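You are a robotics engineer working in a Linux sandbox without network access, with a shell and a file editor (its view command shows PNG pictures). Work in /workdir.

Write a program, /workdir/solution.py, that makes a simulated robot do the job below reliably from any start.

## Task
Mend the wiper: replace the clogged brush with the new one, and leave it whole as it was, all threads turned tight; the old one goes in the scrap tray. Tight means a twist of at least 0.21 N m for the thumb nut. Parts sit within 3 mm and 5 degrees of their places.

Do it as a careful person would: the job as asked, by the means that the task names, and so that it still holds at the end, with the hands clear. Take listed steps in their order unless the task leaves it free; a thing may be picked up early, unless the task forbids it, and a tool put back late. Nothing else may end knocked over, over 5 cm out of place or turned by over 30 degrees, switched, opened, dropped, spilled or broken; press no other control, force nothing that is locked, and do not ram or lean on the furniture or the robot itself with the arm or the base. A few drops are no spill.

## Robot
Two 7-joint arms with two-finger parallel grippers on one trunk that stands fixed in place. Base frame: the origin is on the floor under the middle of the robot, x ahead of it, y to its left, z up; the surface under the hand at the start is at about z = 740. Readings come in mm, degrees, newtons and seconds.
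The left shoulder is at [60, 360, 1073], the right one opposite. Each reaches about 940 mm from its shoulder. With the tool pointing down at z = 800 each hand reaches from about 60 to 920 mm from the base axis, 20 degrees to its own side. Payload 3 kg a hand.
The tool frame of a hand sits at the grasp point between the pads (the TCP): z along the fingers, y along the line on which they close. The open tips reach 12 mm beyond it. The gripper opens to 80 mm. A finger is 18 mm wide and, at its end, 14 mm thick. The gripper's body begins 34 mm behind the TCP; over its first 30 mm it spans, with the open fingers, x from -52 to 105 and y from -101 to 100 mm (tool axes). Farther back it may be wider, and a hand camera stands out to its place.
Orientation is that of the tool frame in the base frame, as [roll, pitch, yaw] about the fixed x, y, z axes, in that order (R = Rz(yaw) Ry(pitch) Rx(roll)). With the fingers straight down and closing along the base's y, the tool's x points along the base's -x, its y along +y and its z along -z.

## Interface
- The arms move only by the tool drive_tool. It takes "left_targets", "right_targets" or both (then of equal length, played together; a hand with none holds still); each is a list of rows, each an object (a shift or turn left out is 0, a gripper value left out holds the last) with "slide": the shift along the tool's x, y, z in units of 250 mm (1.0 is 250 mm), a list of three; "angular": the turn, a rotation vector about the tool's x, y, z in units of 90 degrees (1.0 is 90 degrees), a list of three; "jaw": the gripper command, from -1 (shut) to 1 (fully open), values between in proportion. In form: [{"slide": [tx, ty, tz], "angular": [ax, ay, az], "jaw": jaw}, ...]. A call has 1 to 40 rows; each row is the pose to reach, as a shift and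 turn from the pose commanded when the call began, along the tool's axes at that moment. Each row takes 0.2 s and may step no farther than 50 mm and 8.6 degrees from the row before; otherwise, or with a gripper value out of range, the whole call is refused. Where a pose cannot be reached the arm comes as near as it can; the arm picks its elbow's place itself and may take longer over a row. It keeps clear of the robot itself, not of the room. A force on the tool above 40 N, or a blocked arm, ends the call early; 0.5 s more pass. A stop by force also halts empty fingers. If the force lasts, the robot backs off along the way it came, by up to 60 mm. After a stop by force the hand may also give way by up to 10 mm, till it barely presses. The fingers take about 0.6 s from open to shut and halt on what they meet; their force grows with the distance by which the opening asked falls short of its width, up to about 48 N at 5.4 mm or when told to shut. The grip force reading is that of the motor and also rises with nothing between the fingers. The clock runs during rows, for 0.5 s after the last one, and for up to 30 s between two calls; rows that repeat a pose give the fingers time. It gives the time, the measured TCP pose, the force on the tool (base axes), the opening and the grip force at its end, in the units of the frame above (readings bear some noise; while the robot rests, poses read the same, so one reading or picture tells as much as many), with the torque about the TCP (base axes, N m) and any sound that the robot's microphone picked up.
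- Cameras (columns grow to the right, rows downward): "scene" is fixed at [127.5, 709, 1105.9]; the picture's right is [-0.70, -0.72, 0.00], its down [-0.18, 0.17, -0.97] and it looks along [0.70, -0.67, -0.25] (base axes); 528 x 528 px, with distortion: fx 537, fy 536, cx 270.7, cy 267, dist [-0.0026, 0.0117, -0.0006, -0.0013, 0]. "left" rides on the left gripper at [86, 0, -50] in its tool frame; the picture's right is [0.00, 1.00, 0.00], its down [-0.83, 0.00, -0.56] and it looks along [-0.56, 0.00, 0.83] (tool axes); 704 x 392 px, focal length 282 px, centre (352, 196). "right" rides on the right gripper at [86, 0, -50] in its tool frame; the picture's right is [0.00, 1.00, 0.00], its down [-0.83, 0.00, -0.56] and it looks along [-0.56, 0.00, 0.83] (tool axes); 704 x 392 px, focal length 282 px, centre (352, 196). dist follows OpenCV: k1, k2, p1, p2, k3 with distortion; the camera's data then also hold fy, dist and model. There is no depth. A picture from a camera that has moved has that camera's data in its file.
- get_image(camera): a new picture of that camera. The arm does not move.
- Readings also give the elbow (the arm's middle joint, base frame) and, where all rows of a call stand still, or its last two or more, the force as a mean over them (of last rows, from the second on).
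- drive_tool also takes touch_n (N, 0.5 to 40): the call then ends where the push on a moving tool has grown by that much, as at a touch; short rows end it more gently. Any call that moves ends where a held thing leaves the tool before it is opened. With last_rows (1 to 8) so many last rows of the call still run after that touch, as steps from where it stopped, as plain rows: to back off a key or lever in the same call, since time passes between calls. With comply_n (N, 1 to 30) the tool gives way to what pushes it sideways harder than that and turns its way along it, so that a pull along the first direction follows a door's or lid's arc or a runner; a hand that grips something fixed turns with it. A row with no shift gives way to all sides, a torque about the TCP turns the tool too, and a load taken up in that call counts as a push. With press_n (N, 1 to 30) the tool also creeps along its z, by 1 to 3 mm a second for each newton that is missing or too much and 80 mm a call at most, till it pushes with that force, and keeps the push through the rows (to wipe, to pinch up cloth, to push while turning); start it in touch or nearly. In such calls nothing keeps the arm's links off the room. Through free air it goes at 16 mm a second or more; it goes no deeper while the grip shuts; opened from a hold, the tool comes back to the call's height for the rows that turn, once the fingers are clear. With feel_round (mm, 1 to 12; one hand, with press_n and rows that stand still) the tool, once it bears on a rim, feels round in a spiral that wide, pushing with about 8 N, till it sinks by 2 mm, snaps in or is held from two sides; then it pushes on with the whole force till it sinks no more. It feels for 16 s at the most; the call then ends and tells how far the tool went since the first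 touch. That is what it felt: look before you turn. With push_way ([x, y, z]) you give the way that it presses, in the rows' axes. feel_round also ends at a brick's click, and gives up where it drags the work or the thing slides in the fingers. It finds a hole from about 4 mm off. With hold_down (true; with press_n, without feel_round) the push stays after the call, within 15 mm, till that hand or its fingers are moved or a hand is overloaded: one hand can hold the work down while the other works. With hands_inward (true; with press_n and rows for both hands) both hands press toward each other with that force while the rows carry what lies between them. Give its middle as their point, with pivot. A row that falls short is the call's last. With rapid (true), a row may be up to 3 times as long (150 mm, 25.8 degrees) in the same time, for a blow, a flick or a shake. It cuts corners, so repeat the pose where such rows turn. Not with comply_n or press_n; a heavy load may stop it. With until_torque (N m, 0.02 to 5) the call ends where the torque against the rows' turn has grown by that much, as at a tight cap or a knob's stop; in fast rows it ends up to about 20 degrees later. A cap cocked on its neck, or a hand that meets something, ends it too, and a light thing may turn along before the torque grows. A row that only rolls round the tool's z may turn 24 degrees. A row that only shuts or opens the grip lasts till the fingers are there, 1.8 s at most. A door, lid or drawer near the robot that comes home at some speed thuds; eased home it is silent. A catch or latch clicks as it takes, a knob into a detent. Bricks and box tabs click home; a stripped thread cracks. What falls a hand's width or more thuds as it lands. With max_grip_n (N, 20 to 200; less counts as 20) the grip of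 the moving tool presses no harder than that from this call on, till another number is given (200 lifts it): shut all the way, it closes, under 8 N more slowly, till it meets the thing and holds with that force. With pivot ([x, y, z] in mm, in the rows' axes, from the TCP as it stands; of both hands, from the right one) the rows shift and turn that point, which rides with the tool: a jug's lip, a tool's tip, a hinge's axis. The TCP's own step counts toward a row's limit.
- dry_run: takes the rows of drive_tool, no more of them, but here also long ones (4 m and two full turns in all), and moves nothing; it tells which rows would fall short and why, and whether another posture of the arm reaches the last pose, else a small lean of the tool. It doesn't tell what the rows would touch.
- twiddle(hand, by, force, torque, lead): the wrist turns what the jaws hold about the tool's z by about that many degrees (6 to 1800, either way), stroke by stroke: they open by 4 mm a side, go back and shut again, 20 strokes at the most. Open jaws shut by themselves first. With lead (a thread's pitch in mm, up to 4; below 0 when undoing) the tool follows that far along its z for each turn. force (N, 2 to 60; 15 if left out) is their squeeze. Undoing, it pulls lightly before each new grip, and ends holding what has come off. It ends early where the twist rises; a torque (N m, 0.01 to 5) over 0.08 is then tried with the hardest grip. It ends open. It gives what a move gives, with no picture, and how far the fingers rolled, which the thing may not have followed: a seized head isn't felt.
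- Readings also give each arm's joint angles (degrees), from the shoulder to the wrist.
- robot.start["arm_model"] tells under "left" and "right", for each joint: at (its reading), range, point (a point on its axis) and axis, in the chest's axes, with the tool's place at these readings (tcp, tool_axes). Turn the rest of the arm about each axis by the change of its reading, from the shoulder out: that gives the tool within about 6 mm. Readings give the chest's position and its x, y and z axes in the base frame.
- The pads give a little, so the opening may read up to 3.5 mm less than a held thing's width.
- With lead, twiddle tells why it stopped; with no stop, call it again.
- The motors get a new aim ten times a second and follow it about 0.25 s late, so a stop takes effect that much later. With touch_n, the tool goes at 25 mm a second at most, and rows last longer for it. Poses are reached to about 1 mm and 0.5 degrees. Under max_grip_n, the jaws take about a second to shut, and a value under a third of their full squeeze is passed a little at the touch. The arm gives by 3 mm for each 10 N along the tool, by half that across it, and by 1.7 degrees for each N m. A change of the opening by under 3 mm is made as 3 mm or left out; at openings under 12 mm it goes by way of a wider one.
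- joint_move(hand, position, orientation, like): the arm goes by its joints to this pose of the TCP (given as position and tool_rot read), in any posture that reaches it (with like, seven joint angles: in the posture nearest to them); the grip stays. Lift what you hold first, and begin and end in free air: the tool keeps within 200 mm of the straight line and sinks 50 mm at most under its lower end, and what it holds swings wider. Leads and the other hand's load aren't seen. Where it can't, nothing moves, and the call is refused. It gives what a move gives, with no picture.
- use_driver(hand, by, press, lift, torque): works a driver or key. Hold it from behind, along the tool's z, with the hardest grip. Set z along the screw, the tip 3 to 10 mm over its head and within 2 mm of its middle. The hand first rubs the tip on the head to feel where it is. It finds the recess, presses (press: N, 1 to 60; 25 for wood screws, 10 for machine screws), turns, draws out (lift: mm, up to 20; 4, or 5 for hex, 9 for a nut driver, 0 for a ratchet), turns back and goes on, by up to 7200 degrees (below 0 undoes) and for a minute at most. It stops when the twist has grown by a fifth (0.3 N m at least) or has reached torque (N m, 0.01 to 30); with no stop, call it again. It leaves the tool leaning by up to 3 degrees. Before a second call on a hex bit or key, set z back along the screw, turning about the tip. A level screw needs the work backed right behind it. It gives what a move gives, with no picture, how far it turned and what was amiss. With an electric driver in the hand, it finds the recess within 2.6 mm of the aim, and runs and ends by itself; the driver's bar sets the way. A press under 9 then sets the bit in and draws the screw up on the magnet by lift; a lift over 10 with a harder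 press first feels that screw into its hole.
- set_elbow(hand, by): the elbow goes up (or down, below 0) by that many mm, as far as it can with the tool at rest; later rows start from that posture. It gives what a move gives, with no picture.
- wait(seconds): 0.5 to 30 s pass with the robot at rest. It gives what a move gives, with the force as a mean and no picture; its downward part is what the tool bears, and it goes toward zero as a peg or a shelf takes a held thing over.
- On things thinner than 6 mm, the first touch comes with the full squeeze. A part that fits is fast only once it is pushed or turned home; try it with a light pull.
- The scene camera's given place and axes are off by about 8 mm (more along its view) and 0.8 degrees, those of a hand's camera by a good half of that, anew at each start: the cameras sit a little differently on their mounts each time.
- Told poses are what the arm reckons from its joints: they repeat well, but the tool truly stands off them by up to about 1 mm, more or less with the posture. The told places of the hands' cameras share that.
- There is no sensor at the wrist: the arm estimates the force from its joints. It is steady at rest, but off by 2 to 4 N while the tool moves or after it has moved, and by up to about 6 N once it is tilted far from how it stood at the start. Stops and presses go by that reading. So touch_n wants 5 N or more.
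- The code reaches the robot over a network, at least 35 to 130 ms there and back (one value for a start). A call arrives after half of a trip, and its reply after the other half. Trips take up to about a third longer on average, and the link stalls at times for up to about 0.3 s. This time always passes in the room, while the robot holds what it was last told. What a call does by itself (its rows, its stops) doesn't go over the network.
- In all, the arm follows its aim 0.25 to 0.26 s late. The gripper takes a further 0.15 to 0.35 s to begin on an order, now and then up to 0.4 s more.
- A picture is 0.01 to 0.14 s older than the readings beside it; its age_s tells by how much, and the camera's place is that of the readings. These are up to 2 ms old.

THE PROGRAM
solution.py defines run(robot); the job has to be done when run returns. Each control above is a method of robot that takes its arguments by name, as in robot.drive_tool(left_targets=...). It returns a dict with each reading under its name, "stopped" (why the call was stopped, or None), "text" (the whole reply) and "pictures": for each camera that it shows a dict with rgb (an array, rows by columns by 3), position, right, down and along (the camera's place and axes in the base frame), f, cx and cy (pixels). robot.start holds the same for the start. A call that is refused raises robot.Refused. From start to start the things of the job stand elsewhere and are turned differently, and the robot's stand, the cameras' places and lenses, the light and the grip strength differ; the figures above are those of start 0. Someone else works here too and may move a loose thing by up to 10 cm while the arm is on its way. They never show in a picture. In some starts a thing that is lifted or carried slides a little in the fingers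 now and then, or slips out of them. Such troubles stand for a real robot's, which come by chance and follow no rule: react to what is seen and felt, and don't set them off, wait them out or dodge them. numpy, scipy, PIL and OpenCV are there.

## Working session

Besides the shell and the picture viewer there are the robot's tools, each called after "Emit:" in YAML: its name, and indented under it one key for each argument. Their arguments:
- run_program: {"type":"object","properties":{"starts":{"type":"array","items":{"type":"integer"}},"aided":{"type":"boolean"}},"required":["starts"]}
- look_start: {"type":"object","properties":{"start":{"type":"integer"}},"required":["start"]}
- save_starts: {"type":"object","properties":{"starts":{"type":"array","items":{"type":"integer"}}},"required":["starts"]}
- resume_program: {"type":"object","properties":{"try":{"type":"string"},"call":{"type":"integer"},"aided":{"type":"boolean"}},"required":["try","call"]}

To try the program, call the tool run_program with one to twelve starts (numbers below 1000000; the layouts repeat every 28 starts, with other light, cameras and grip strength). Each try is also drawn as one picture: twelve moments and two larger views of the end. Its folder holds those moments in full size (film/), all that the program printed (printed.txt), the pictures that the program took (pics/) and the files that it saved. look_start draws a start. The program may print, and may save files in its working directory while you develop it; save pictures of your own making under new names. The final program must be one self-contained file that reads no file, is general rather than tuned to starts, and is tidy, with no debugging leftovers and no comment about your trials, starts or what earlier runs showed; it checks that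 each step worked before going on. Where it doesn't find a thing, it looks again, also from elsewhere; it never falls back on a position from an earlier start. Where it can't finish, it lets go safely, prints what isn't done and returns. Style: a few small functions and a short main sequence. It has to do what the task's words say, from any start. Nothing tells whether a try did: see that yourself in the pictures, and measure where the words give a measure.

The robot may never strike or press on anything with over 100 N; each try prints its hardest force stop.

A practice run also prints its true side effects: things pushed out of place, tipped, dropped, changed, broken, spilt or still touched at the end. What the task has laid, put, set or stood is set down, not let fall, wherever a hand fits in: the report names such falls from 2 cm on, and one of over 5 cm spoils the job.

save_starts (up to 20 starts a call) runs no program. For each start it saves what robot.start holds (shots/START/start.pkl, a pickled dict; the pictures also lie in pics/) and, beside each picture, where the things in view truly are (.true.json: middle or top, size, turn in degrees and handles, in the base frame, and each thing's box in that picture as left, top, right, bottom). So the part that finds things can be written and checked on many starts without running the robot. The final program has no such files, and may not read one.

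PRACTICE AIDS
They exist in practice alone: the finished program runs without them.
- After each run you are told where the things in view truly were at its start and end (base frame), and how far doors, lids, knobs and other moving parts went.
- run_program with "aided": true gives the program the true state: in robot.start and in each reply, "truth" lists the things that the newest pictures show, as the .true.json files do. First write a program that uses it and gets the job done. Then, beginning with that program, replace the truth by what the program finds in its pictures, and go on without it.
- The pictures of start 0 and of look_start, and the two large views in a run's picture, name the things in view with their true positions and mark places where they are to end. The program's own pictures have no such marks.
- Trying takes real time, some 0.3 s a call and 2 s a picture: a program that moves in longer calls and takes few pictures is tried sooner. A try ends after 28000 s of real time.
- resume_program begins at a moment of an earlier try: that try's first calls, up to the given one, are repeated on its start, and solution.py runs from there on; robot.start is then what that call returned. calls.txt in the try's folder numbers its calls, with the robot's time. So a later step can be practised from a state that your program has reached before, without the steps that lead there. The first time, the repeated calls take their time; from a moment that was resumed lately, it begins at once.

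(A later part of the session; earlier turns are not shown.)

```bash
cd /workdir; ls dev; cat dev/mk.sh; wc -l dev/vis.py dev/arm.py dev/job.py dev/dbg.py dev/drop.py; cat dev/vis.py
```

```text
aided.py
arm.py
arm_016.py
arm_017.py
dbg.py
drop.py
ds.py
ev.sh
he.pkl
job.py
job_015.py
job_016.py
job_017.py
lg.sh
lib.py
mk.sh
mont.py
off.py
pk.py
q1.py
q2.py
q3.py
q4.py
q5.py
q6.py
slides.py
t1.py
t10.py
t11.py
t12.py
t13.py
t2.py
t20.py
t21.py
t22.py
t23.py
t24.py
t25.py
t26.py
t27.py
t28.py
t29.py
t3.py
t30.py
t31.py
t32.py
t33.py
t34.py
t35.py
t36.py
t37.py
t38.py
t4.py
t5.py
t6.py
t7.py
t8.py
t9.py
vis.py
vis_016.py
vis_017.py
x1.py
x2.py
#!/bin/bash
cd /workdir/dev
case "$1" in
final) cat vis.py arm.py job.py > ../solution.py;;
drop) cat vis.py arm.py job.py dbg.py drop.py > ../solution.py;;
*) cat vis.py arm.py job.py dbg.py > ../solution.py;;
esac
python -m py_compile ../solution.py && wc -l ../solution.py
  380 dev/vis.py
  130 dev/arm.py
  468 dev/job.py
   93 dev/dbg.py
   41 dev/drop.py
 1112 total
"""Replaces the wiper's clogged brush, guided by the two hand cameras.

Every thing is a small model of boxes and rods whose edges are laid on the pictures.
Lengths are in mm and angles in degrees; places are 4 x 4 frames.
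"""
import copy
import functools
import itertools
from collections import namedtuple
from dataclasses import dataclass

import cv2
import numpy as np
from numpy.linalg import inv, norm
from scipy.ndimage import gaussian_filter1d
from scipy.spatial import cKDTree
from scipy.spatial.transform import Rotation


# ---------------------------------------------------------------- frames and solids

def nudge(six):
    """The frames for rows of x, y, z, yaw, pitch and roll."""
    six = np.asarray(six, float)
    frames = np.tile(np.eye(4), six.shape[:-1] + (1, 1))
    frames[..., :3, :3] = Rotation.from_euler("ZYX", six[..., 3:], degrees=True).as_matrix()
    frames[..., :3, 3] = six[..., :3]
    return frames


def pose(x=0, y=0, z=0, yaw=0, pitch=0, roll=0):
    return nudge([x, y, z, yaw, pitch, roll])


def up(height):
    return pose(z=height)


def apart(one, other):
    return norm(one[..., :3, 3] - other[..., :3, 3], axis=-1)


def carry(frames, points):
    return points @ frames[..., :3, :3].swapaxes(-1, -2) + frames[..., None, :3, 3]


def heading(frame):
    return np.degrees(np.arctan2(-frame[0, 1], frame[1, 1]))


def grid(ranges, steps):
    axes = [np.arange(-round(r / s), round(r / s) + 1) * s for r, s in zip(ranges, steps)]
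    return np.stack(np.meshgrid(*axes), -1).reshape(-1, len(axes))


Solid = namedtuple("Solid", "round middle half drawn")


def box(x, y, z, drawn=True):
    """A box between pairs of bounds; a single number makes it flat along that axis."""
    bounds = np.array([np.broadcast_to(pair, 2) for pair in (x, y, z)], float)
    return Solid(False, bounds.mean(1), np.ptp(bounds, axis=1) / 2, drawn)


def rod(radius, z, y=0):
    return box((-radius, radius), (y - radius, y + radius), z)._replace(round=True)


def moved(solids, by):
    return [solid._replace(middle=solid.middle + by) for solid in solids]


def middle(solids, place):
    """The place of the middle of a thing's main solid."""
    return place @ pose(*solids[0].middle)


def outline(solid, eye, gap):
    """Points on a solid's edges, their directions, and how many of their two faces look toward eye."""
    half, eye, rows, lines = solid.half, eye - solid.middle, [], []
    signs = [(1, -1) if extent else (1,) for extent in half]
    if solid.round:
        angle = np.linspace(0, 2 * np.pi, int(3 * np.pi * half[0] / gap), endpoint=False)
        out = np.c_[np.cos(angle), np.sin(angle), 0 * angle]
        for level in signs[2]:
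            faces = 1 * (out @ eye > half[0]) + (level * eye[2] > half[2])
            rows.append(np.c_[(out + [0, 0, level]) * half, np.cross([0, 0, 1], out), faces])
        aside = np.arccos(half[0] / max(norm(eye[:2]), half[0]))
        for angle in np.arctan2(eye[1], eye[0]) + np.array([aside, -aside]):
            lines.append((half * [np.cos(angle), np.sin(angle), 0], 2, 1))
    else:
        for axis in range(3):
            for corner in itertools.product(*signs[:axis], (0,), *signs[axis + 1:]):
                lines.append((half * corner, axis, np.sum(eye * corner > half)))
    for middle, axis, faces in lines:
        count = int(2 * half[axis] / gap)
        way = np.tile(np.eye(3)[axis], (count, 1))
        along = (np.arange(count) + 0.5 - count / 2) * gap
        rows.append(np.c_[middle + way * along[:, None], way, [faces] * count])
    rows = np.vstack(rows)
    return rows[:, :3] + solid.middle, rows[:, 3:6], rows[:, 6] if half.all() else np.ones(len(rows))


def hides(solid, eye, points):
    """Which of the points the solid covers, seen from eye."""
    half = np.maximum(solid.half - 0.1, 0)
    start, ray = points - solid.middle, eye - points + 1e-9
    ends = np.sort([(-half - start) / ray, (half - start) / ray], axis=0)
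    enter, leave = ends[0].max(1), ends[1].min(1)
    if solid.round:
        flat = (ray[:, :2] ** 2).sum(1)
        nearest = -(start[:, :2] * ray[:, :2]).sum(1) / flat
        chord = np.sqrt(np.maximum(nearest ** 2 - ((start[:, :2] ** 2).sum(1) - half[0] ** 2) / flat, 0))
        enter, leave = np.maximum(enter, nearest - chord), np.minimum(leave, nearest + chord)
    return np.maximum(enter, 0) < np.minimum(leave, 1)


def hidden(covers, eye, points):
    """Which of the points the covers (pairs of solids and their place) hide from eye."""
    result = np.zeros(len(points), bool)
    for solids, place in covers:
        own = carry(inv(place), np.vstack([eye, points]))
        for solid in solids:
            result |= hides(solid, own[0], own[1:])
    return result


def outlines(solids, eye, gap):
    """The outlines of a thing's solids, less what the thing itself hides from eye."""
    points, ways, faces = map(np.concatenate, zip(*[outline(s, eye, gap) for s in solids if s.drawn]))
    keep = (faces > 0) & ~hidden([(solids, np.eye(4))], eye, points)
    return points[keep], ways[keep], faces[keep]


def resting(solids, frame):
    """The frame, shifted till the middle of the solids is over the origin and their lowest point at its height."""
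    points = carry(frame, np.vstack([outline(solid, np.zeros(3), 2)[0] for solid in solids]))
    return pose(*-(points.min(0) + points.max(0))[:2] / 2, -points[:, 2].min()) @ frame


# ---------------------------------------------------------------- shapes
# The wiper's frame is under its middle, with x to its back. A part's frame is on its underside,
# on the axis of its bore or midway between its two holes.

def tray(x, y, rim):
    rims = [line for side in (1, -1) for line in (box(side * x, (-y, y), rim), box((-x, x), side * y, rim))]
    return [box((-x, x), (-y, y), FLOOR, drawn=False), *rims]


STUD, TIP, FLOOR = 36, 124, 4
BODY = [box((-58.9, 58.9), (-84.4, 84.4), 13.6), box((-21.2, 21.2), (-59.4, 59.4), 49.5),
        box(-22.5, (-35, 35), (23.1, 41.1)), box((-21, 21), (-59, 59), (0, 49), drawn=False),
        box((-11.9, 11.9), (-59.8, 59.8), (50, 58)), box((12, 55.3), (-13, 13), 54.5),
        box((-11.9, 11.9), (-59.8, 59.8), (58, 70)), rod(3.8, (50, 122), STUD), rod(3.8, (50, 122), -STUD)]
BRUSH = [box((-11.9, 11.9), (-59.8, 59.8), (0, 12)), rod(4.5, 12, STUD), rod(4.5, 12, -STUD),
         box((-45, -12), (-27, 27), (0, 12.5), drawn=False)]
SLEEVE = [rod(12, (0.7, 19.7)), rod(4.3, 19.7), rod(5.2, 20.2)]
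GUARD = [box((-34, 27.9), (-60, 60), (0, 4.5)), box((-34, -29.5), (-19.8, 19.8), (4.5, 25.5)),
         rod(4.5, 4.5, STUD), rod(4.5, 4.5, -STUD)]
NUT = [rod(13.6, (6.1, 15.9)), rod(7.4, (0.3, 6.1)), rod(5.3, 15.9), rod(4.2, 14.9), rod(4.6, 0.3)]
PARTS_TRAY, SCRAP_TRAY, SPARES_TRAY = tray(73.5, 133.5, 12), tray(63.5, 98.5, 30), tray(63.5, 98.5, 14)
PADS = [box(x, side * np.array(y), z) for side in (1, -1)
        for x, y, z in ((9, (41, 49), 9.95), (-9, (41, 49), -5.05), (9, 49.45, (-5, 9)))]

# Bounds on red, green over red and blue over red, against the picture's median colour.
YELLOW, BROWN = ((0.4, 0.72, 0), (3, 1.05, 0.8)), ((0.15, 0.7, 0.2), (0.8, 1, 0.8))
BLACK, GREY = ((0, 0.85, 0.85), (0.65, 1.3, 1.5)), ((0.25, 0.8, 0.75), (2.5, 1.25, 1.45))
RED, BLUE = ((0.5, 0, 0), (2, 0.65, 0.65)), ((0, 1.1, 1.5), (0.9, 4, 7))


def fingers(width):
    """Boxes round the two fingers, in the tool's frame."""
    return [box((-10, 10), side * (width / 2 + np.array(y)), z) for side in (1, -1)
            for y, z in (((1, 17), (-13, 13)), ((4, 32), (-30, -2)), ((12, 70), (-60, -15)))]


@functools.cache
def gripper(width):
    """Points all over the fingers and the gripper's body, in the tool's frame."""
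    body = [box((-52, 105), (-101, 101), -34), box(-52, (-101, 101), (-220, -34)), box(105, (-101, 101), (-90, -34))]
    return np.vstack([solid.middle + grid(solid.half, (solid.half + 1e-6) / np.ceil(solid.half / 5 + 1e-6))
                      for solid in fingers(width) + body])


# ---------------------------------------------------------------- seeing

STANDING = [5, 5, 1, 3, 0.01, 0.01]


class View:
    """A hand camera's picture. Pixels and directions in it are complex numbers."""

    def __init__(self, picture, tool, mount, width):
        self.image = np.asarray(picture["rgb"], np.float32)
        self.focal, self.centre = picture["f"], complex(picture["cx"], picture["cy"])
        self.tool, self.camera, self.width, self.covers = tool, tool @ mount, width, []
        soft = cv2.GaussianBlur(self.image, (0, 0), 1.0)
        self.tint = (soft + 1) / np.median(soft + 1, axis=(0, 1))
        self.tint[..., 1:] /= self.tint[..., :1]
        shade = np.log(soft + 30)
        slope = cv2.Sobel(shade, -1, 1, 0) + 1j * cv2.Sobel(shade, -1, 0, 1)
        twice = (slope ** 2).sum(2)
        field = cv2.GaussianBlur(np.dstack([twice.real, twice.imag, (abs(slope) ** 2).sum(2)]), (0, 0), 1.0)
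        self.grain = (field[..., 0] + 1j * field[..., 1]) / (field[..., 2] + 0.08)

    def behind(self, *covers):
        """The same view, less what the fingers and these covers hide."""
        view = copy.copy(self)
        view.covers = [(fingers(self.width), self.tool), *covers]
        return view

    def pixels(self, places, points):
        seen = carry(inv(self.camera) @ places, points)
        return (seen[..., 0] + 1j * seen[..., 1]) / np.maximum(seen[..., 2], 1) * self.focal + self.centre

    def project(self, places, points, ways):
        """The pixels of edge points, and the edges' normals there in pixels per mm."""
        at = self.pixels(places, points)
        return at, 1j * (self.pixels(places, points + ways) - at) + 1e-9

    def read(self, layer, at):
        """A layer's values at these pixels, and which of them lie in the picture."""
        row, column = np.rint(at.imag).astype(int), np.rint(at.real).astype(int)
        rows, columns = np.clip(row, 3, layer.shape[0] - 4), np.clip(column, 3, layer.shape[1] - 4)
        return layer[rows, columns], (rows == row) & (columns == column)

    def shows(self, points):
        inside = self.read(self.grain, self.pixels(np.eye(4), points))[1]
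        return inside & ~hidden(self.covers, self.camera[:3, 3], points)

    def shows_colour(self, colour, points):
        tint = self.read(self.tint, self.pixels(np.eye(4), points))[0]
        result = (colour[0] < tint).all(1) & (tint < colour[1]).all(1)
        result[result] = self.shows(points[result])
        return result

    def edges(self, solids, place):
        """The points and directions of those edges of a thing that show, each well apart from the next."""
        eye = (inv(place) @ self.camera)[:3, 3]
        gap = np.clip(norm(eye - solids[0].middle) / 70, 1.5, 4)
        points, ways, faces = outlines(solids, eye, gap)
        at, normals = self.project(place, points, ways)
        keep = self.shows(carry(place, points)) & (abs(normals) * gap > 1)
        points, ways, faces, at, normals = (a[keep] for a in (points, ways, faces, at, normals / abs(normals)))
        a, b = cKDTree(np.c_[at.real, at.imag]).query_pairs(4.5, output_type="ndarray").T
        twins = (abs((normals[a] / normals[b]).real) > 0.9) & (abs(((at[a] - at[b]) / normals[a]).real) > 0.6)
        doubtful = np.r_[a[twins & (faces[a] >= faces[b])], b[twins & (faces[b] >= faces[a])]]
        return np.delete(points, doubtful, 0), np.delete(ways, doubtful, 0)

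    def match(self, places, points, ways):
        """For each place, how well these edges lie on edges of the picture (0 to 1)."""
        every, scores = 1 + len(points) // 200, []
        for some in np.array_split(places, 1 + len(places) // 2000):
            at, normals = self.project(some, points[::every], ways[::every])
            grain, inside = self.read(self.grain, at)
            scores.append(((grain * normals.conj() / normals).real * inside).sum(1) / (at.shape[1] + 5))
        return np.concatenate(scores)

    def snap(self, at, normals, reach):
        """The sharpest step or line of colour near each pixel, along its normal, and how clear it is."""
        if not len(at):
            return at, np.zeros(0)
        steps, profile = np.arange(-reach - 3, reach + 3.1, 0.5), 0
        for aside in (-1.5j, -0.5j, 0.5j, 1.5j):
            taps = (at[:, None] + (steps + aside) * normals[:, None]).astype(np.complex64)
            profile += cv2.remap(self.image, np.dstack([taps.real, taps.imag]), None, cv2.INTER_CUBIC,
                                 borderMode=cv2.BORDER_REPLICATE) / 4
        light = profile ** 2 / (2 * profile.mean((1, 2), keepdims=True) + 10)
        slope, curve = (gaussian_filter1d(light, 1.6, axis=1, order=k, truncate=6)[:, 5:-5] for k in (1, 2))
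        energy = 2 * np.sqrt((slope ** 2 + 2.8 * curve ** 2).sum(2))
        before, here, after, steps = energy[:, :-2], energy[:, 1:-1], energy[:, 2:], steps[6:-6]
        peaks = np.sqrt(here) * ((here > before) & (here >= after)) * np.exp(-0.7 * (steps / reach) ** 2)
        best = np.arange(len(at)), peaks.argmax(1)
        bend = np.maximum(2 * here[best] - before[best] - after[best], 1e-3)
        offset = steps[best[1]] + np.clip(0.25 * (after[best] - before[best]) / bend, -0.5, 0.5)
        return at + offset * normals, (peaks[best] > 0) * here[best] ** 2 / (here[best] ** 2 + 36)

    def outline_hits(self, solids, place):
        """For each point that shows of a thing's outline, how closely an edge of the picture runs by it (0 to 1)."""
        points, ways, faces = outlines(solids, (inv(place) @ self.camera)[:3, 3], 1.5)
        keep = (faces == 1) & self.shows(carry(place, points))
        at, normals = self.project(place, points[keep], ways[keep])
        found, clear = self.snap(at, normals / abs(normals), 2)
        return clear * np.exp(-abs(found - at) ** 2)


def agreement(views, solids, places):
    """For each of some places close together, how well a thing there fits the views (0 to 1)."""
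    edges = [view.edges(solids, places[len(places) // 2]) for view in views]
    scores = [view.match(places, *some) for view, some in zip(views, edges)]
    return np.average(scores, 0, [len(points) + 1e-6 for points, _ in edges])


def fit(views, solids, placed, start, slack, reaches=(4, 3, 2, 2)):
    """The parameters x that lay a thing's edges best on the views; placed(x) gives the thing's place."""
    x, pull = np.array(start, float), 1 / np.square(slack)

    def misses(x):
        place = placed(x)
        return np.concatenate([clear * ((view.pixels(place, points) - found) / normals).real
                               for view, (points, normals, found, clear) in zip(views, seen)])

    for reach in reaches:
        place, seen = placed(x), []
        for view in views:
            points, ways = view.edges(solids, place)
            at, normals = view.project(place, points, ways)
            seen.append((points, normals / abs(normals), *view.snap(at, normals / abs(normals), reach)))
        base, change = misses(x), np.zeros(len(x))
        slopes = np.array([misses(x + step) - base for step in np.eye(len(x)) / 100]) * 100
        for _ in range(8):
            trusted = slopes / (1 + ((base + change @ slopes) * 3.5 / reach) ** 2)
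            change = np.linalg.solve(trusted @ slopes.T + np.diag(pull), pull * (start - x) - trusted @ base)
        x += change
    return x


def settle(views, solids, place, about, ranges, slack):
    """Seeks a thing near place by shifts and turns in the frame about; gives its place and how well it fits."""
    def placed(x):
        return about @ nudge(x) @ inv(about) @ place

    step = max(apart(middle(solids, place), views[0].camera), 60) / 130
    trials = grid(ranges, [step] * 3 + [1.5 * step] * 3)
    place = placed(fit(views, solids, placed, trials[agreement(views, solids, placed(trials)).argmax()], slack))
    return place, agreement(views, solids, place[None])[0]


def guesses(view, thing, around, radius, lie=np.eye(4)):
    """Rough places, with scores, of a thing that rests within radius of a point, tilted as in the frame lie."""
    step, mark = norm(around - view.camera[:3, 3]) / 100, (lie @ pose(*thing.mark))[:3, 3]
    spots = around + mark + grid([radius, radius, 0], [step] * 3)
    spots = spots[view.shows_colour(thing.colour, spots)]
    if not len(spots):
        return []
    turns = nudge(grid([0, 0, 0, thing.turn if abs(lie[2, 2]) > 0.99 else 180, 0, 0], [3] * 6)) @ pose(*-mark) @ lie
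    trials = (nudge(np.c_[spots, 0 * spots])[:, None] @ turns).reshape(-1, 4, 4)
    points, ways, _ = outlines(thing.solids, 2000 * lie[2, :3], 1.5 + thing.solids[0].half[1] / 10)
    lying = abs(ways @ lie[2, :3]) < 0.8
    scores, found = view.match(trials, points[lying], ways[lying]), []
    while len(found) < 5 and scores.max() > 0.2:
        found.append((trials[scores.argmax()].copy(), scores.max()))
        scores[apart(trials, found[-1][0]) < 3 * step] = 0
    return found


def search(view, thing, around, radius):
    """The likeliest places, with their scores, of a thing that stands level within radius of a point."""
    found = [(*settle([view], thing.solids, start, start, [3, 3, 0, 3, 0, 0], STANDING), rough)
             for start, rough in guesses(view, thing, around, radius)]
    return [(place, min(score, rough + 0.1)) for place, score, rough in found]


def locate(views, thing, start, seen_in):
    """A thing's place, free in all six ways, and its score in several views; start is how it looked in one of them."""
    solids, ray = thing.solids, middle(thing.solids, start)
    ray[:3, :3] = Rotation.align_vectors((ray - seen_in.camera)[:3, 3], [0, 0, 1])[0].as_matrix()
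    place, _ = settle(views, solids, start, ray, [0, 0, 25, 0, 15, 15], [5] * 6)
    place, score = settle(views, solids, place, middle(solids, place), [2, 2, 2, 3, 6, 6], [5] * 6)
    hits = np.concatenate([view.outline_hits(solids, place) for view in views])
    patch, core = carry(place, thing.mark + grid([4, 4, 0], [4] * 3)), carry(place, solids[0].middle)
    witnesses = sum(view.shows(core)[0] and view.shows_colour(thing.colour, patch).mean() > 0.3 for view in views)
    return place, (score + hits.sum() / (len(hits) + 30)) * min(witnesses, 2) / 4


def pad_mount(view):
    """The camera's mount that puts the wide open pads where the picture shows them."""
    tool, _ = settle([view], PADS, view.tool, view.camera, [14, 14, 20, 0, 0, 0], [5, 5, 8, 0.01, 0.01, 0.01])
    return inv(tool) @ view.camera


def refine_mount(views, mount, solids, place):
    """The camera's mount under which views of one thing from several sides agree, and the worst of their scores."""
    def placed(x):
        for view in views:
            view.camera = view.tool @ nudge(x[4:]) @ mount
        return place @ pose(*x[:4])

    x = fit(views, solids, placed, np.zeros(10), [5, 5, 3, 3, 1, 1, 0.01, 0.7, 0.7, 0.7], (6, 5, 4, 3, 2, 2, 2))
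    return nudge(x[4:]) @ mount, min(agreement([view], solids, placed(x)[None])[0] for view in views)
```

```bash
cd /workdir; cat dev/arm.py
```

```text
# ---------------------------------------------------------------- moving

TABLE, TRAVEL = 740, 915
DOWN = pose(pitch=180)


class Mishap(Exception):
    """A step did not work."""


def row(step, jaw=None):
    turn = Rotation.from_matrix(step[:3, :3]).as_rotvec(degrees=True)
    result = {"slide": (step[:3, 3] / 250).tolist(), "angular": (turn / 90).tolist()}
    return result if jaw is None else {**result, "jaw": min(jaw / 40 - 1, 1)}


def told_camera(picture):
    frame = pose(*picture["position"])
    frame[:3, :3] = Rotation.from_matrix(np.transpose([picture[n] for n in ("right", "down", "along")])).as_matrix()
    return frame


def vantage(point, distance, yaw):
    """The tool frame from which the camera looks down on a point."""
    return pose(*point, yaw) @ pose(86 - 0.5 * distance, 0, 0.87 * distance - 50) @ DOWN


class Hand:
    """One arm with its gripper and camera; load is the part that it holds, and grip that part's place in the tool."""

    def __init__(self, robot, side):
        self.robot, self.side, self.sign = robot, side, 1 if side == "left" else -1
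        self.load = self.grip = self.span = None
        self.read(robot.start)
        self.mount = inv(self.tool) @ told_camera(robot.start["pictures"][side])
        self.told_mounts = [self.mount]

    def read(self, reply):
        roll, pitch, yaw = reply[self.side + "_tool_rot"]
        self.tool = pose(*reply[self.side + "_position"], yaw, pitch, roll)
        self.width, stopped = reply[self.side + "_grip_width"], reply["stopped"] or ""
        if self.load:
            self.load.place = self.tool @ self.grip
            if self.width < self.span / 2 or "left the tool" in stopped:
                name, self.load = self.load.name, None
                raise Mishap(f"the {name} slipped out of the fingers")
        return stopped

    def call(self, control, **arguments):
        try:
            return self.read(getattr(self.robot, control)(**arguments))
        except self.robot.Refused as refusal:
            raise Mishap(f"the {self.side} arm refused a move ({refusal})")

    def drive(self, rows, **options):
        """Plays rows and tells whether a touch that was asked for ended them; any other stop is a mishap."""
        stopped = self.call("drive_tool", **{self.side + "_targets": rows}, **options)
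        if stopped and not options:
            raise Mishap(f"the {self.side} arm was stopped ({stopped})")
        return bool(stopped)

    def wind(self, frame):
        """The frame's heading, within the range that the wrist turns through."""
        return (heading(frame) + 180 + 60 * self.sign) % 360 - 180 - 60 * self.sign

    def go(self, target, jaw=None, step=45, **options):
        """Moves in a straight line, more slowly with a load; tells whether a touch ended the move."""
        step = min(step, 25) if self.load else step
        start, first, last = self.tool, self.wind(self.tool), self.wind(target)
        leans = [(pose(yaw=-yaw) @ frame)[:3, :3] for yaw, frame in ((first, start), (last, target))]
        lean = Rotation.from_matrix(leans[1] @ leans[0].T).as_rotvec()
        count = int(max(apart(start, target) / step, (abs(last - first) + np.degrees(norm(lean))) / 8)) + 1
        path = []
        for share in np.linspace(0, 1, count + 1):
            path.append(pose(*(start + share * (target - start))[:3, 3], first + share * (last - first)))
            path[-1][:3, :3] = path[-1][:3, :3] @ Rotation.from_rotvec(share * lean).as_matrix() @ leans[0]
        return any(self.drive([row(inv(path[begin]) @ frame, jaw) for frame in path[begin + 1:begin + 21]], **options)
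                   for begin in range(0, count, 20))

    def ease(self, target, force=10):
        """Moves slowly; tells whether something was in the way."""
        return self.go(target, step=10, touch_n=force)

    def fly(self, target, jaw=None):
        """Moves to target by way of a height that clears all that stands on the bench."""
        if self.tool[2, 3] < TRAVEL - 10:
            self.go(up(TRAVEL - self.tool[2, 3]) @ self.tool)
        if target[2, 3] < TRAVEL - 10:
            self.go(up(TRAVEL - target[2, 3]) @ target, jaw)
        self.go(target, jaw)

    def park(self):
        rest = pose(520, 440 * self.sign, 1000) @ DOWN
        if apart(self.tool, rest) > 20:
            self.fly(rest)

    def set_jaw(self, width):
        self.load = None
        self.drive([row(np.eye(4), width)] * 2)

    def stretch(self, frame):
        """How far the arm has to reach for a tool frame; beyond 719 it falls short."""
        wrist = carry(frame, np.array([[0, 0, -207]]))[0] - [60, 360 * self.sign, 1073]
        along = wrist @ frame[:3, 2]
        return np.hypot(norm(wrist - along * frame[:3, 2]) - 88, along)

    def reaches(self, frame):
        """Whether a tool frame is within reach, with the wrist neither wound nor bent too far."""
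        away = complex(frame[0, 3] - 60, frame[1, 3] - 360 * self.sign)
        outward = (complex(*frame[:2, 2]) * abs(away) / away).real
        wound = (self.wind(frame) - np.angle(away, deg=True)) * self.sign
        return frame[2, 2] < -0.55 and outward > -0.4 and -205 < wound < 119 and self.stretch(frame) < 712

    def look(self):
        """A picture taken at rest. The camera's told place also gives the steadiest reading of the tool."""
        self.call("wait", seconds=0.5)
        picture = self.robot.get_image(camera=self.side)["pictures"][self.side]
        self.told_mounts.append(inv(self.tool) @ told_camera(picture))
        self.tool = told_camera(picture) @ inv(np.mean(self.told_mounts, axis=0))
        return View(picture, self.tool, self.mount, self.width)

    def look_from(self, frame, jaw=80):
        """A picture from a tool frame, or from as near to it as the arm reaches."""
        for _ in range(100):
            if self.stretch(frame) > 700:
                frame = pose(*([60, 360 * self.sign] - frame[:2, 3]) / 200) @ frame
        self.fly(frame, None if self.load else jaw)
        return self.look()
```

```bash
cd /workdir; cat dev/job.py
```

```text
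# ---------------------------------------------------------------- the job

GAP, NUT_REST, THREAD = 8, 114.1, 1.25
STROKE, STROKE_RISE = 110, 0.38
LEANS = [pose(pitch=pitch, roll=roll) for pitch in (-35, 0, 35) for roll in (-35, 0, 35) if pitch or roll]


@dataclass(eq=False)
class Thing:
    """Something to be found: mark is a point on it that has its colour, turn how far it may be turned either way."""
    name: str
    solids: list
    colour: tuple
    mark: tuple
    turn: float
    place: np.ndarray = None


@dataclass(eq=False, kw_only=True)
class Part(Thing):
    """A part of the wiper. Its seat, and its height while it is on the studs, count from the wiper's foot.

    grasp and width tell how it is held, other_holds how else it can be, and tilts at which pitches it can lie.
    """
    grasp: np.ndarray
    width: float
    seat: float
    tray: Thing
    spot: tuple
    stud: float = 0
    other_holds: tuple = ()
    tilts: tuple = (0,)
    height: float = None

    def laid(self):
        return self.tray.place @ pose(*self.spot, FLOOR)


def brush(name, colour, tray):
    ends = [(pose(0, y, 13.5, yaw=90) @ DOWN, 24) for y in (48, -48)]
    return Part(name, BRUSH, colour, (-28, 0, 11), 180, grasp=pose(-29.5, 0, 15.3, 180, 20) @ DOWN, width=49.5,
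                seat=70, tray=tray, spot=(0, 0), other_holds=ends, tilts=(0, 90))


def sleeve(stud, tray, spot):
    return Part("spacer sleeve", SLEEVE, BLACK, (8, 0, 16), 0, grasp=up(16) @ DOWN, width=23.2,
                seat=82.1, tray=tray, spot=spot, stud=stud, tilts=(0, 90))


def guard(tray, spot):
    return Part("finger guard", GUARD, YELLOW, (10, 0, 4.5), 180, grasp=pose(-31.5, 0, 21, 90, 12) @ DOWN, width=4.5,
                seat=102.2, tray=tray, spot=spot)


def nut(stud, tray, spot):
    return Part("thumb nut", NUT, YELLOW, (9.5, 0, 14), 0, grasp=up(14.5) @ DOWN, width=27,
                seat=106.8, tray=tray, spot=spot, stud=stud, tilts=(0, 45, 90, 180))


def swung(grasp, yaw, pitch):
    """A grasp turned about the middle of the pads."""
    return grasp @ pose(z=6, yaw=yaw, pitch=pitch) @ up(-6)


class Job:
    def __init__(self, robot):
        self.hands = [Hand(robot, "left"), Hand(robot, "right")]
        self.hand, self.turning, self.bench = self.hands[0], None, TABLE
        self.trays = tray, scrap, spares = (Thing("parts tray", PARTS_TRAY, GREY, (0, 0, FLOOR), 30),
                                            Thing("scrap tray", SCRAP_TRAY, RED, (0, 0, FLOOR), 90),
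                                            Thing("spares tray", SPARES_TRAY, BLUE, (-45, 70, FLOOR), 90))
        self.old, self.new = brush("clogged brush", BROWN, scrap), brush("new brush", BLACK, spares)
        self.sleeves = [sleeve(STUD, tray, (45, -45)), sleeve(-STUD, tray, (15, -80))]
        self.guard = guard(tray, (2, 62))
        self.nuts = [nut(STUD, tray, (-15, -45)), nut(-STUD, tray, (-45, -80))]
        self.parts = [self.new, self.old, *self.sleeves, self.guard, *self.nuts]
        for part in self.parts[1:]:
            part.height = part.seat
        self.wiper = Thing("wiper", self.stack(), GREY, (-45, 60, 14), 30)

    # ---- finding things

    def stack(self, without=None):
        """The solids of the wiper with the parts that are on it."""
        return BODY + [solid._replace(drawn=solid.drawn and part is not self.turning)
                       for part in self.parts if part.height and part is not without
                       for solid in moved(part.solids, (0, part.stud, part.height))]

    def on_stud(self, part, height):
        return self.wiper.place @ pose(0, part.stud, height)

    def obstacles(self, without):
        """The solids and places of all that stands on the bench, but for one part."""
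        loose = [part for part in self.parts if not part.height and part is not without]
        return [(self.stack(), self.wiper.place)] + [(thing.solids, thing.place) for thing in (*self.trays, *loose)]

    def play(self, part, place):
        """How far a part at this place would float over, or sink into, what is under it."""
        point, tops = middle(part.solids, place)[:3, 3], [self.bench]
        for solids, frame in self.obstacles(part):
            tops += [frame[2, 3] + solid.middle[2] + solid.half[2] for solid in solids
                     if (abs(carry(inv(frame), point)[0] - solid.middle) < solid.half)[:2].all()]
        lowest = (place - resting(part.solids, place))[2, 3]
        return abs(lowest - np.array(tops)).min()

    def onto(self, thing, view):
        """The view, less what the held part and the wiper hide of a thing."""
        held = [(self.hand.load.solids, view.tool @ self.hand.grip)] if self.hand.load else []
        return view.behind(*held, *([] if thing is self.wiper else [(self.stack(thing), self.wiper.place)]))

    def survey(self):
        """Finds the wiper, the trays and the new brush, from above both halves of the bench."""
        found = {thing: [] for thing in (self.wiper, self.new, *self.trays)}
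        for yaw in (0, 25, -25):
            for hand in self.hands:
                middle = np.array([750, 190 * hand.sign, TABLE])
                view = hand.look_from(vantage(middle, 450, yaw * hand.sign))
                view.camera = view.tool @ pad_mount(view)
                for thing, places in found.items():
                    places += search(view.behind(), thing, middle + [0, 0, FLOOR * (thing is self.new)], 330)
            missing = [thing.name for thing, places in found.items() if not self.adopt(thing, places, 0.5)]
            if not missing:
                return
        raise Mishap("not found: " + ", ".join(missing))

    def adopt(self, thing, found, least):
        """Takes the best of the places found for a thing, other than its twin's, if that one is good enough."""
        twins = [middle(part.solids, part.place) for part in self.parts
                 if part.solids is thing.solids and part is not thing and not part.height]
        found = [pair for pair in found if all(apart(middle(thing.solids, pair[0]), twin) > 15 for twin in twins)]
        place, score = max(found, key=lambda pair: pair[1], default=(None, 0))
        if score > least:
            thing.place = up(self.bench - place[2, 3]) @ place if thing in self.trays else place
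        return score > least

    def calibrate(self, hand):
        """Measures how a camera sits on its hand, from the pads and from the wiper seen from several sides."""
        looks = pose(-70, 0, 220), pose(z=170, yaw=60), pose(z=170, yaw=-60), pose(-60, 0, 170, pitch=-30), up(170)
        self.use(hand)
        for _ in range(3):
            views = [hand.look_from(self.wiper.place @ look @ DOWN) for look in looks]
            hand.mount = np.median([pad_mount(view) for view in views], axis=0)
            views[0].camera = views[0].tool @ hand.mount
            self.track(self.wiper, views[0])
            hand.mount, score = refine_mount([v.behind() for v in views], hand.mount, self.stack(), self.wiper.place)
            if score > 0.45:
                self.track(self.wiper, hand.look())
                self.bench = self.wiper.place[2, 3]
                return
        raise Mishap(f"the {hand.side} camera's pictures of the wiper do not agree")

    def sight(self, thing, view):
        """Measures the place of a free-standing thing anew; tells whether the view shows it."""
        self.wiper.solids, view = self.stack(), self.onto(thing, view)
        sure, least = (0.55, 0.36) if thing is self.wiper else (0.65, 0.55)
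        found = [settle([view], thing.solids, thing.place, pose(*thing.place[:3, 3]), [5, 5, 0, 3, 0, 0], STANDING)]
        if thing.place[2, 2] < 0.9:
            return self.adopt(thing, found, 0.45)
        if self.adopt(thing, found, sure):
            return True
        return self.adopt(thing, found + search(view, thing, thing.place[:3, 3], 130), least)

    def track(self, thing, view):
        """Tells whether a thing is where it was. If it is not, it is found, from elsewhere if need be."""
        before = thing.place
        if self.sight(thing, view):
            return apart(before, thing.place) < 8 and abs(heading(thing.place @ inv(before))) < 6
        for yaw in (0, 50, -50):
            if self.sight(thing, self.hand.look_from(vantage(before[:3, 3], 330, yaw))):
                return False
        raise Mishap(f"the {thing.name} is not to be seen")

    def gauge(self, part, view, about, spread=4):
        """Measures how high a part stands on its stud; tells whether it is there."""
        start, slack = self.on_stud(part, about), [0.3, 0.3, 5, 0.3, 0.5, 0.5]
        place, score = settle([self.onto(part, view)], part.solids, start, start, [0, 0, spread, 0, 0, 0], slack)
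        if score > 0.45:
            part.place, part.height = place, (inv(self.wiper.place) @ place)[2, 3]
        return score > 0.45

    def recover(self, part):
        """Finds a part that got away: on its stud, or else lying or leaning on the bench or on the wiper."""
        below = np.r_[(self.wiper if part.place is None else part).place[:2, 3], self.bench]
        view, part.height = self.hand.look_from(self.wiper.place @ pose(-40, part.stud, 190) @ DOWN), None
        self.sight(self.wiper, view)
        if self.gauge(part, view, (part.seat + TIP) / 2, (TIP - part.seat) / 2 + 1):
            return
        for distance, radius in ((280, 150), (450, 330)):
            found = self.scan(part, below, distance, radius)
            for _ in range(2):
                if self.adopt(part, found, 0.35):
                    point = middle(part.solids, part.place)
                    if self.adopt(part, self.scan(part, point[:3, 3], 240, 40), 0.42):
                        return
                    found = [(place, score) for place, score in found if apart(place, point) > 30]
        part.place = pose(*below)
        raise Mishap(f"the {part.name} is not to be seen")

    def scan(self, part, point, distance, radius):
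        """Looks at a point from three sides; gives places, with scores, at which the part may lie or lean there."""
        views = [self.onto(part, self.hand.look_from(vantage(point, distance, yaw))) for yaw in (0, 60, -60)]
        levels = [np.r_[point[:2], self.bench + height] for height in (FLOOR, part.seat)]
        found = []
        for lie in [pose(pitch=tilt) for tilt in part.tilts] + ([] if part.stud else LEANS):
            rough = [(score, place, view) for view in views for level in levels
                     for place, score in guesses(view, part, level, radius, resting(part.solids, lie))]
            found += [locate(views, part, *guess[1:]) for guess in sorted(rough, key=lambda guess: -guess[0])[:8]]
        if found and part.stud:
            core = carry(max(found, key=lambda pair: pair[1])[0], part.solids[0].middle)[0]
            found += [locate(views, part, pose(*core, yaw, tilt) @ pose(*-part.solids[0].middle), views[0])
                      for yaw in range(0, 360, 30) for tilt in part.tilts]
        return [(place, score - min(self.play(part, place), 6) / 50) for place, score in found]

    def check_grip(self, view):
        """Measures how the held part sits in the fingers; tells whether it shows there."""
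        hand, ranges, slack = self.hand, [12, 0, 16, 0, 12, 0], [5, 0.3, 5, 0.5, 5, 0.5]
        place, score = settle([view.behind()], hand.load.solids, view.tool @ hand.grip, view.tool, ranges, slack)
        if score > 0.4:
            hand.grip, hand.load.place = inv(view.tool) @ place, place
        return score > 0.4

    # ---- choosing how to take and to lay

    def has_room(self, part, tool, width, gap):
        """Whether the hand, open by a gap each side, can come straight down to a tool frame and shut on the part."""
        if not self.hand.reaches(tool):
            return False
        things = [([solid._replace(half=solid.half + [gap / 3, gap / 3, 0.2]) for solid in solids], place)
                  for solids, place in self.obstacles(part)]
        wide, shut = carry(tool, gripper(width + 2 * gap)), carry(tool, gripper(width))
        points, sky = np.vstack([wide, shut]), tool[:3, 3] + [0, 0, 1e5]
        points = points[points[:, 2] < self.bench + TIP + 30]
        return (points[:, 2] > self.bench).all() and not hidden(things, sky, points).any() and (
            part is self.hand.load or not hidden([(part.solids, part.place)], sky, wide).any())

    def choose_grasp(self, part):
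        """The grasp of a loose part that has room and is most like the usual one, with the width and gap there."""
        holds = [(part.grasp, part.width), *part.other_holds]
        spins = range(-180, 180, 15) if part.stud else [0]
        options = itertools.product(range(len(holds)), spins, (0, 180), range(-45, 181, 5), (0, 1, 2, 4, 7), (0, 4))
        for hold, spin, flip, pitch, lift, less in sorted(options, key=lambda o: np.abs(o) @ [30, 0.02, 0.1, 1, 3, 3]):
            (grasp, width), place = holds[hold], part.place @ pose(yaw=spin)
            tool = up(lift) @ place @ swung(grasp, flip, pitch)
            if self.has_room(part, tool, width, GAP - less):
                part.place = place
                return inv(place) @ tool, width, GAP - less
        raise Mishap(f"there is no room for the fingers at the {part.name}")

    def choose_drop_off(self, part):
        """The tool frame that has room and brings the held part down in its tray most nearly upright."""
        hand, tools = self.hand, []
        options = itertools.product((0, 180, 90, -90), range(-180, 180, 3), (1.5, 4, 8))
        for turn, pitch, gap in sorted(options, key=lambda o: abs(np.array(o)) @ [0.1, 1, 1]):
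            lie = resting(part.solids, pose(yaw=turn) @ inv(hand.grip) @ pose(pitch=pitch) @ hand.grip)
            tools.append(part.laid() @ up(gap) @ lie @ inv(hand.grip))
            if self.has_room(part, tools[-1], hand.span, GAP):
                return tools[-1]
        return tools[0]

    # ---- handling parts

    def use(self, hand):
        self.hand = hand
        self.hands[hand is self.hands[0]].park()

    def approach(self, part):
        """Brings the open hand above a part, which it measures anew; gives the grasp and the width to expect."""
        for _ in range(4):
            grasp, width, gap = (part.grasp, part.width, GAP) if part.height else self.choose_grasp(part)
            place = self.on_stud(part, TIP + 15) if part.height else up(70) @ part.place
            view = self.hand.look_from(place @ grasp, width + 2 * gap)
            if self.track(self.wiper if part.height else part, view):
                if part.height and not self.gauge(part, view, part.height):
                    break
                return grasp, width
        raise Mishap(f"the {part.name} is not where it seemed to be")

    def take(self, part, goal):
        """Grips a part and lifts it clear, with the hand that best reaches both it and the goal."""
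        places = goal, self.on_stud(part, part.height) if part.height else pose(*part.place[:3, 3])
        hand = min(self.hands, key=lambda hand: max(hand.stretch(place @ part.grasp) for place in places))
        self.use(hand)
        grasp, width = self.approach(part)
        if part.height and part in self.nuts:
            self.unscrew(part)
        tool = part.place @ grasp
        hand.go(up(0 if apart(hand.tool, tool) < 10 else 25) @ tool)
        if hand.ease(tool):
            hand.go(up(1.5) @ hand.tool)
        if apart(hand.tool, tool) > 8:
            raise Mishap(f"the fingers do not get to the {part.name}")
        hand.set_jaw(0)
        if abs(hand.width - width) > 2.5:
            raise Mishap(f"the fingers missed the {part.name}")
        on_wiper, tool = apart(part.place, self.wiper.place @ up(TIP)) < 90, hand.tool
        hand.load, hand.grip, hand.span, part.height = part, inv(grasp), width, None
        if hand.ease(up(max(20, on_wiper * (self.bench + TIP + 8 - part.place[2, 3]))) @ tool, 14):
            hand.ease(tool)
            hand.set_jaw(width + 2 * GAP)
            raise Mishap(f"the {part.name} does not come off")

    def lay(self, part):
        """Sets the held part down in its tray."""
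        hand, tray = self.hand, part.tray
        for _ in range(3):
            view = hand.look_from(up(130) @ self.choose_drop_off(part))
            self.check_grip(view)
            if self.track(tray, view):
                break
        tool = self.choose_drop_off(part)
        hand.go(up(55) @ tool)
        if hand.ease(tool, 8) and apart(hand.tool, tool) > 8:
            hand.ease(tool, 12)
        hand.set_jaw(hand.span + 2 * GAP)
        upright = part.place[2, 2] > 0.9
        part.place = pose(*part.place[:2, 3], self.bench + FLOOR, heading(part.place))
        hand.go(up(70) @ hand.tool)
        if not (upright and self.sight(part, hand.look())):
            raise Mishap(f"the {part.name} does not stand as it should")
        if (abs(inv(tray.place) @ part.place)[:2, 3] > tray.solids[0].half[:2] - 10).any():
            raise Mishap(f"the {part.name} is not in the {tray.name}")

    def hover(self, part):
        """Holds the part just above the studs, in line with them as nearly as the arm can."""
        hand, aside = self.hand, pose(x=0 if part.stud else -40)
        for _ in range(3):
            view = hand.look_from(self.on_stud(part, TIP + 22) @ part.grasp @ aside)
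            self.check_grip(view)
            if self.track(self.wiper, view):
                break
        for _ in range(5):
            hand.go(self.on_stud(part, TIP + 4) @ inv(hand.grip), step=20)
            view = hand.look()
            if not self.check_grip(view):
                raise Mishap(f"the {part.name} does not sit well in the fingers")
            if part.stud:
                self.sight(self.wiper, view)
            if norm((inv(self.on_stud(part, TIP)) @ part.place)[:2, 3]) < 0.35:
                return

    def put_on(self, part, rest):
        """Slides the held part down the studs to the height rest, trying a little to each side where it catches."""
        hand = self.hand
        if norm((hand.grip @ part.grasp)[:3, :3] - np.eye(3)) > 0.3:
            raise Mishap(f"the {part.name} has to be set down and gripped anew")
        self.hover(part)
        for x, y in ((0, 0), (-0.7, 0), (0.7, 0), (0, 0.7), (0, -0.7), (-1.5, 0), (1.5, 0), (0, 1.5), (0, -1.5)):
            hand.go(up(rest - 1 - (inv(self.wiper.place) @ part.place)[2, 3]) @ hand.tool, step=3, touch_n=10)
            self.check_grip(hand.look())
            height = (inv(self.wiper.place) @ part.place)[2, 3]
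            if height < rest + 2:
                break
            hand.go(self.on_stud(part, height + 2) @ pose(x, y) @ inv(hand.grip))
        else:
            raise Mishap(f"the {part.name} does not go down the stud")
        hand.set_jaw(part.width + 2 * GAP)
        part.height = rest

    # ---- turning nuts

    def centre(self, nut, yaw=-25):
        """Puts the open fingers round a nut. Yaws from -25 to 85 keep them clear of the guard's tab."""
        self.turning = nut
        self.hand.go(self.on_stud(nut, nut.height) @ pose(yaw=yaw * np.sign(nut.stud)) @ nut.grasp, step=15)

    def check_nut(self, nut):
        view = self.hand.look()
        if not (self.track(self.wiper, view) and self.gauge(nut, view, nut.height)):
            self.approach(nut)

    def spin(self, nut, strokes):
        """Turns a nut by strokes of the wrist; below 0 undoes it."""
        rolls, wide = -np.sign(nut.stud) * np.linspace(0, STROKE, 6), nut.width + 10
        out, back = (0, wide) if strokes * rolls[-1] > 0 else (wide, 0)
        rows = [row(pose(yaw=roll), out) for roll in rolls] + [row(pose(yaw=roll), back) for roll in rolls[::-1]]
        self.centre(nut)
        self.hand.drive(rows * abs(strokes) + [row(np.eye(4), wide)])
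        self.check_nut(nut)

    def unscrew(self, nut):
        """Undoes a nut till it rises no more."""
        for _ in range(14):
            before = nut.height
            self.spin(nut, -3)
            if before > NUT_REST - 0.8 and nut.height - before < 0.6:
                return

    def screw(self, nut):
        """Runs a nut down and tightens it, till it has twice withstood a twist well above what counts as tight."""
        for _ in range(14):
            strokes = int((nut.height - nut.seat - 0.5) / STROKE_RISE)
            if strokes > 0:
                self.spin(nut, min(strokes, 3))
            if strokes < 3:
                break
        firm = 0
        for torque in [0.35] * 12 + [0.3] * 6:
            self.centre(nut, 30 + 45 * np.sign(nut.stud))
            stopped = self.hand.call("twiddle", hand=self.hand.side, by=60, force=60, torque=torque, lead=THREAD)
            self.check_nut(nut)
            firm += "torque asked for" in stopped and nut.height < nut.seat + 1
            if firm == 2:
                return
        raise Mishap("the thumb nut does not get tight")

    # ---- the steps

    def remove(self, part):
        self.take(part, part.laid())
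        self.lay(part)

    def install(self, part):
        rest = NUT_REST if part in self.nuts else part.seat
        if not part.height or part.height > rest + 1.5:
            self.take(part, self.on_stud(part, rest))
            self.put_on(part, rest)
        self.approach(part)
        if part.height > rest + 1.5:
            raise Mishap(f"the {part.name} is not down on its seat")
        if part in self.nuts:
            self.screw(part)

    def persist(self, step, part):
        """Does a step; after a mishap it finds the part and starts the step over."""
        for attempt in range(12):
            try:
                if attempt:
                    self.let_go()
                    self.recover(part)
                return step(part)
            except Mishap as mishap:
                print(f"Trouble: {mishap}.")
        raise Mishap("it failed again and again")

    def let_go(self):
        """Empties the hand: what it holds goes in its tray or, failing that, is lowered onto what is under it."""
        hand = self.hand
        try:
            if hand.load:
                self.lay(hand.load)
        finally:
            if hand.load:
                hand.ease(up(self.bench - hand.tool[2, 3]) @ hand.tool, 8)
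            if hand.width < 75:
                hand.set_jaw(hand.width + 10)


def run(robot):
    job = Job(robot)
    steps = [(f"take off the {part.name}", job.persist, job.remove, part)
             for part in (*job.nuts, job.guard, *job.sleeves, job.old)]
    steps += [(f"put on the {part.name}", job.persist, job.install, part)
              for part in (job.new, *job.sleeves, job.guard, *job.nuts)]
    steps = [("find the things", job.survey)] + [("check a camera", job.calibrate, h) for h in job.hands[::-1]] + steps
    try:
        while steps:
            steps[0][1](*steps[0][2:])
            steps.pop(0)
        print("The wiper is mended.")
    except Mishap as mishap:
        print(f"Stopped: {mishap}. Not done: " + "; ".join(step[0] for step in steps) + ".")
    for step in (job.let_go, job.hand.park):
        try:
            step()
        except Mishap as mishap:
            print(f"Trouble while taking the hand clear: {mishap}.")
```

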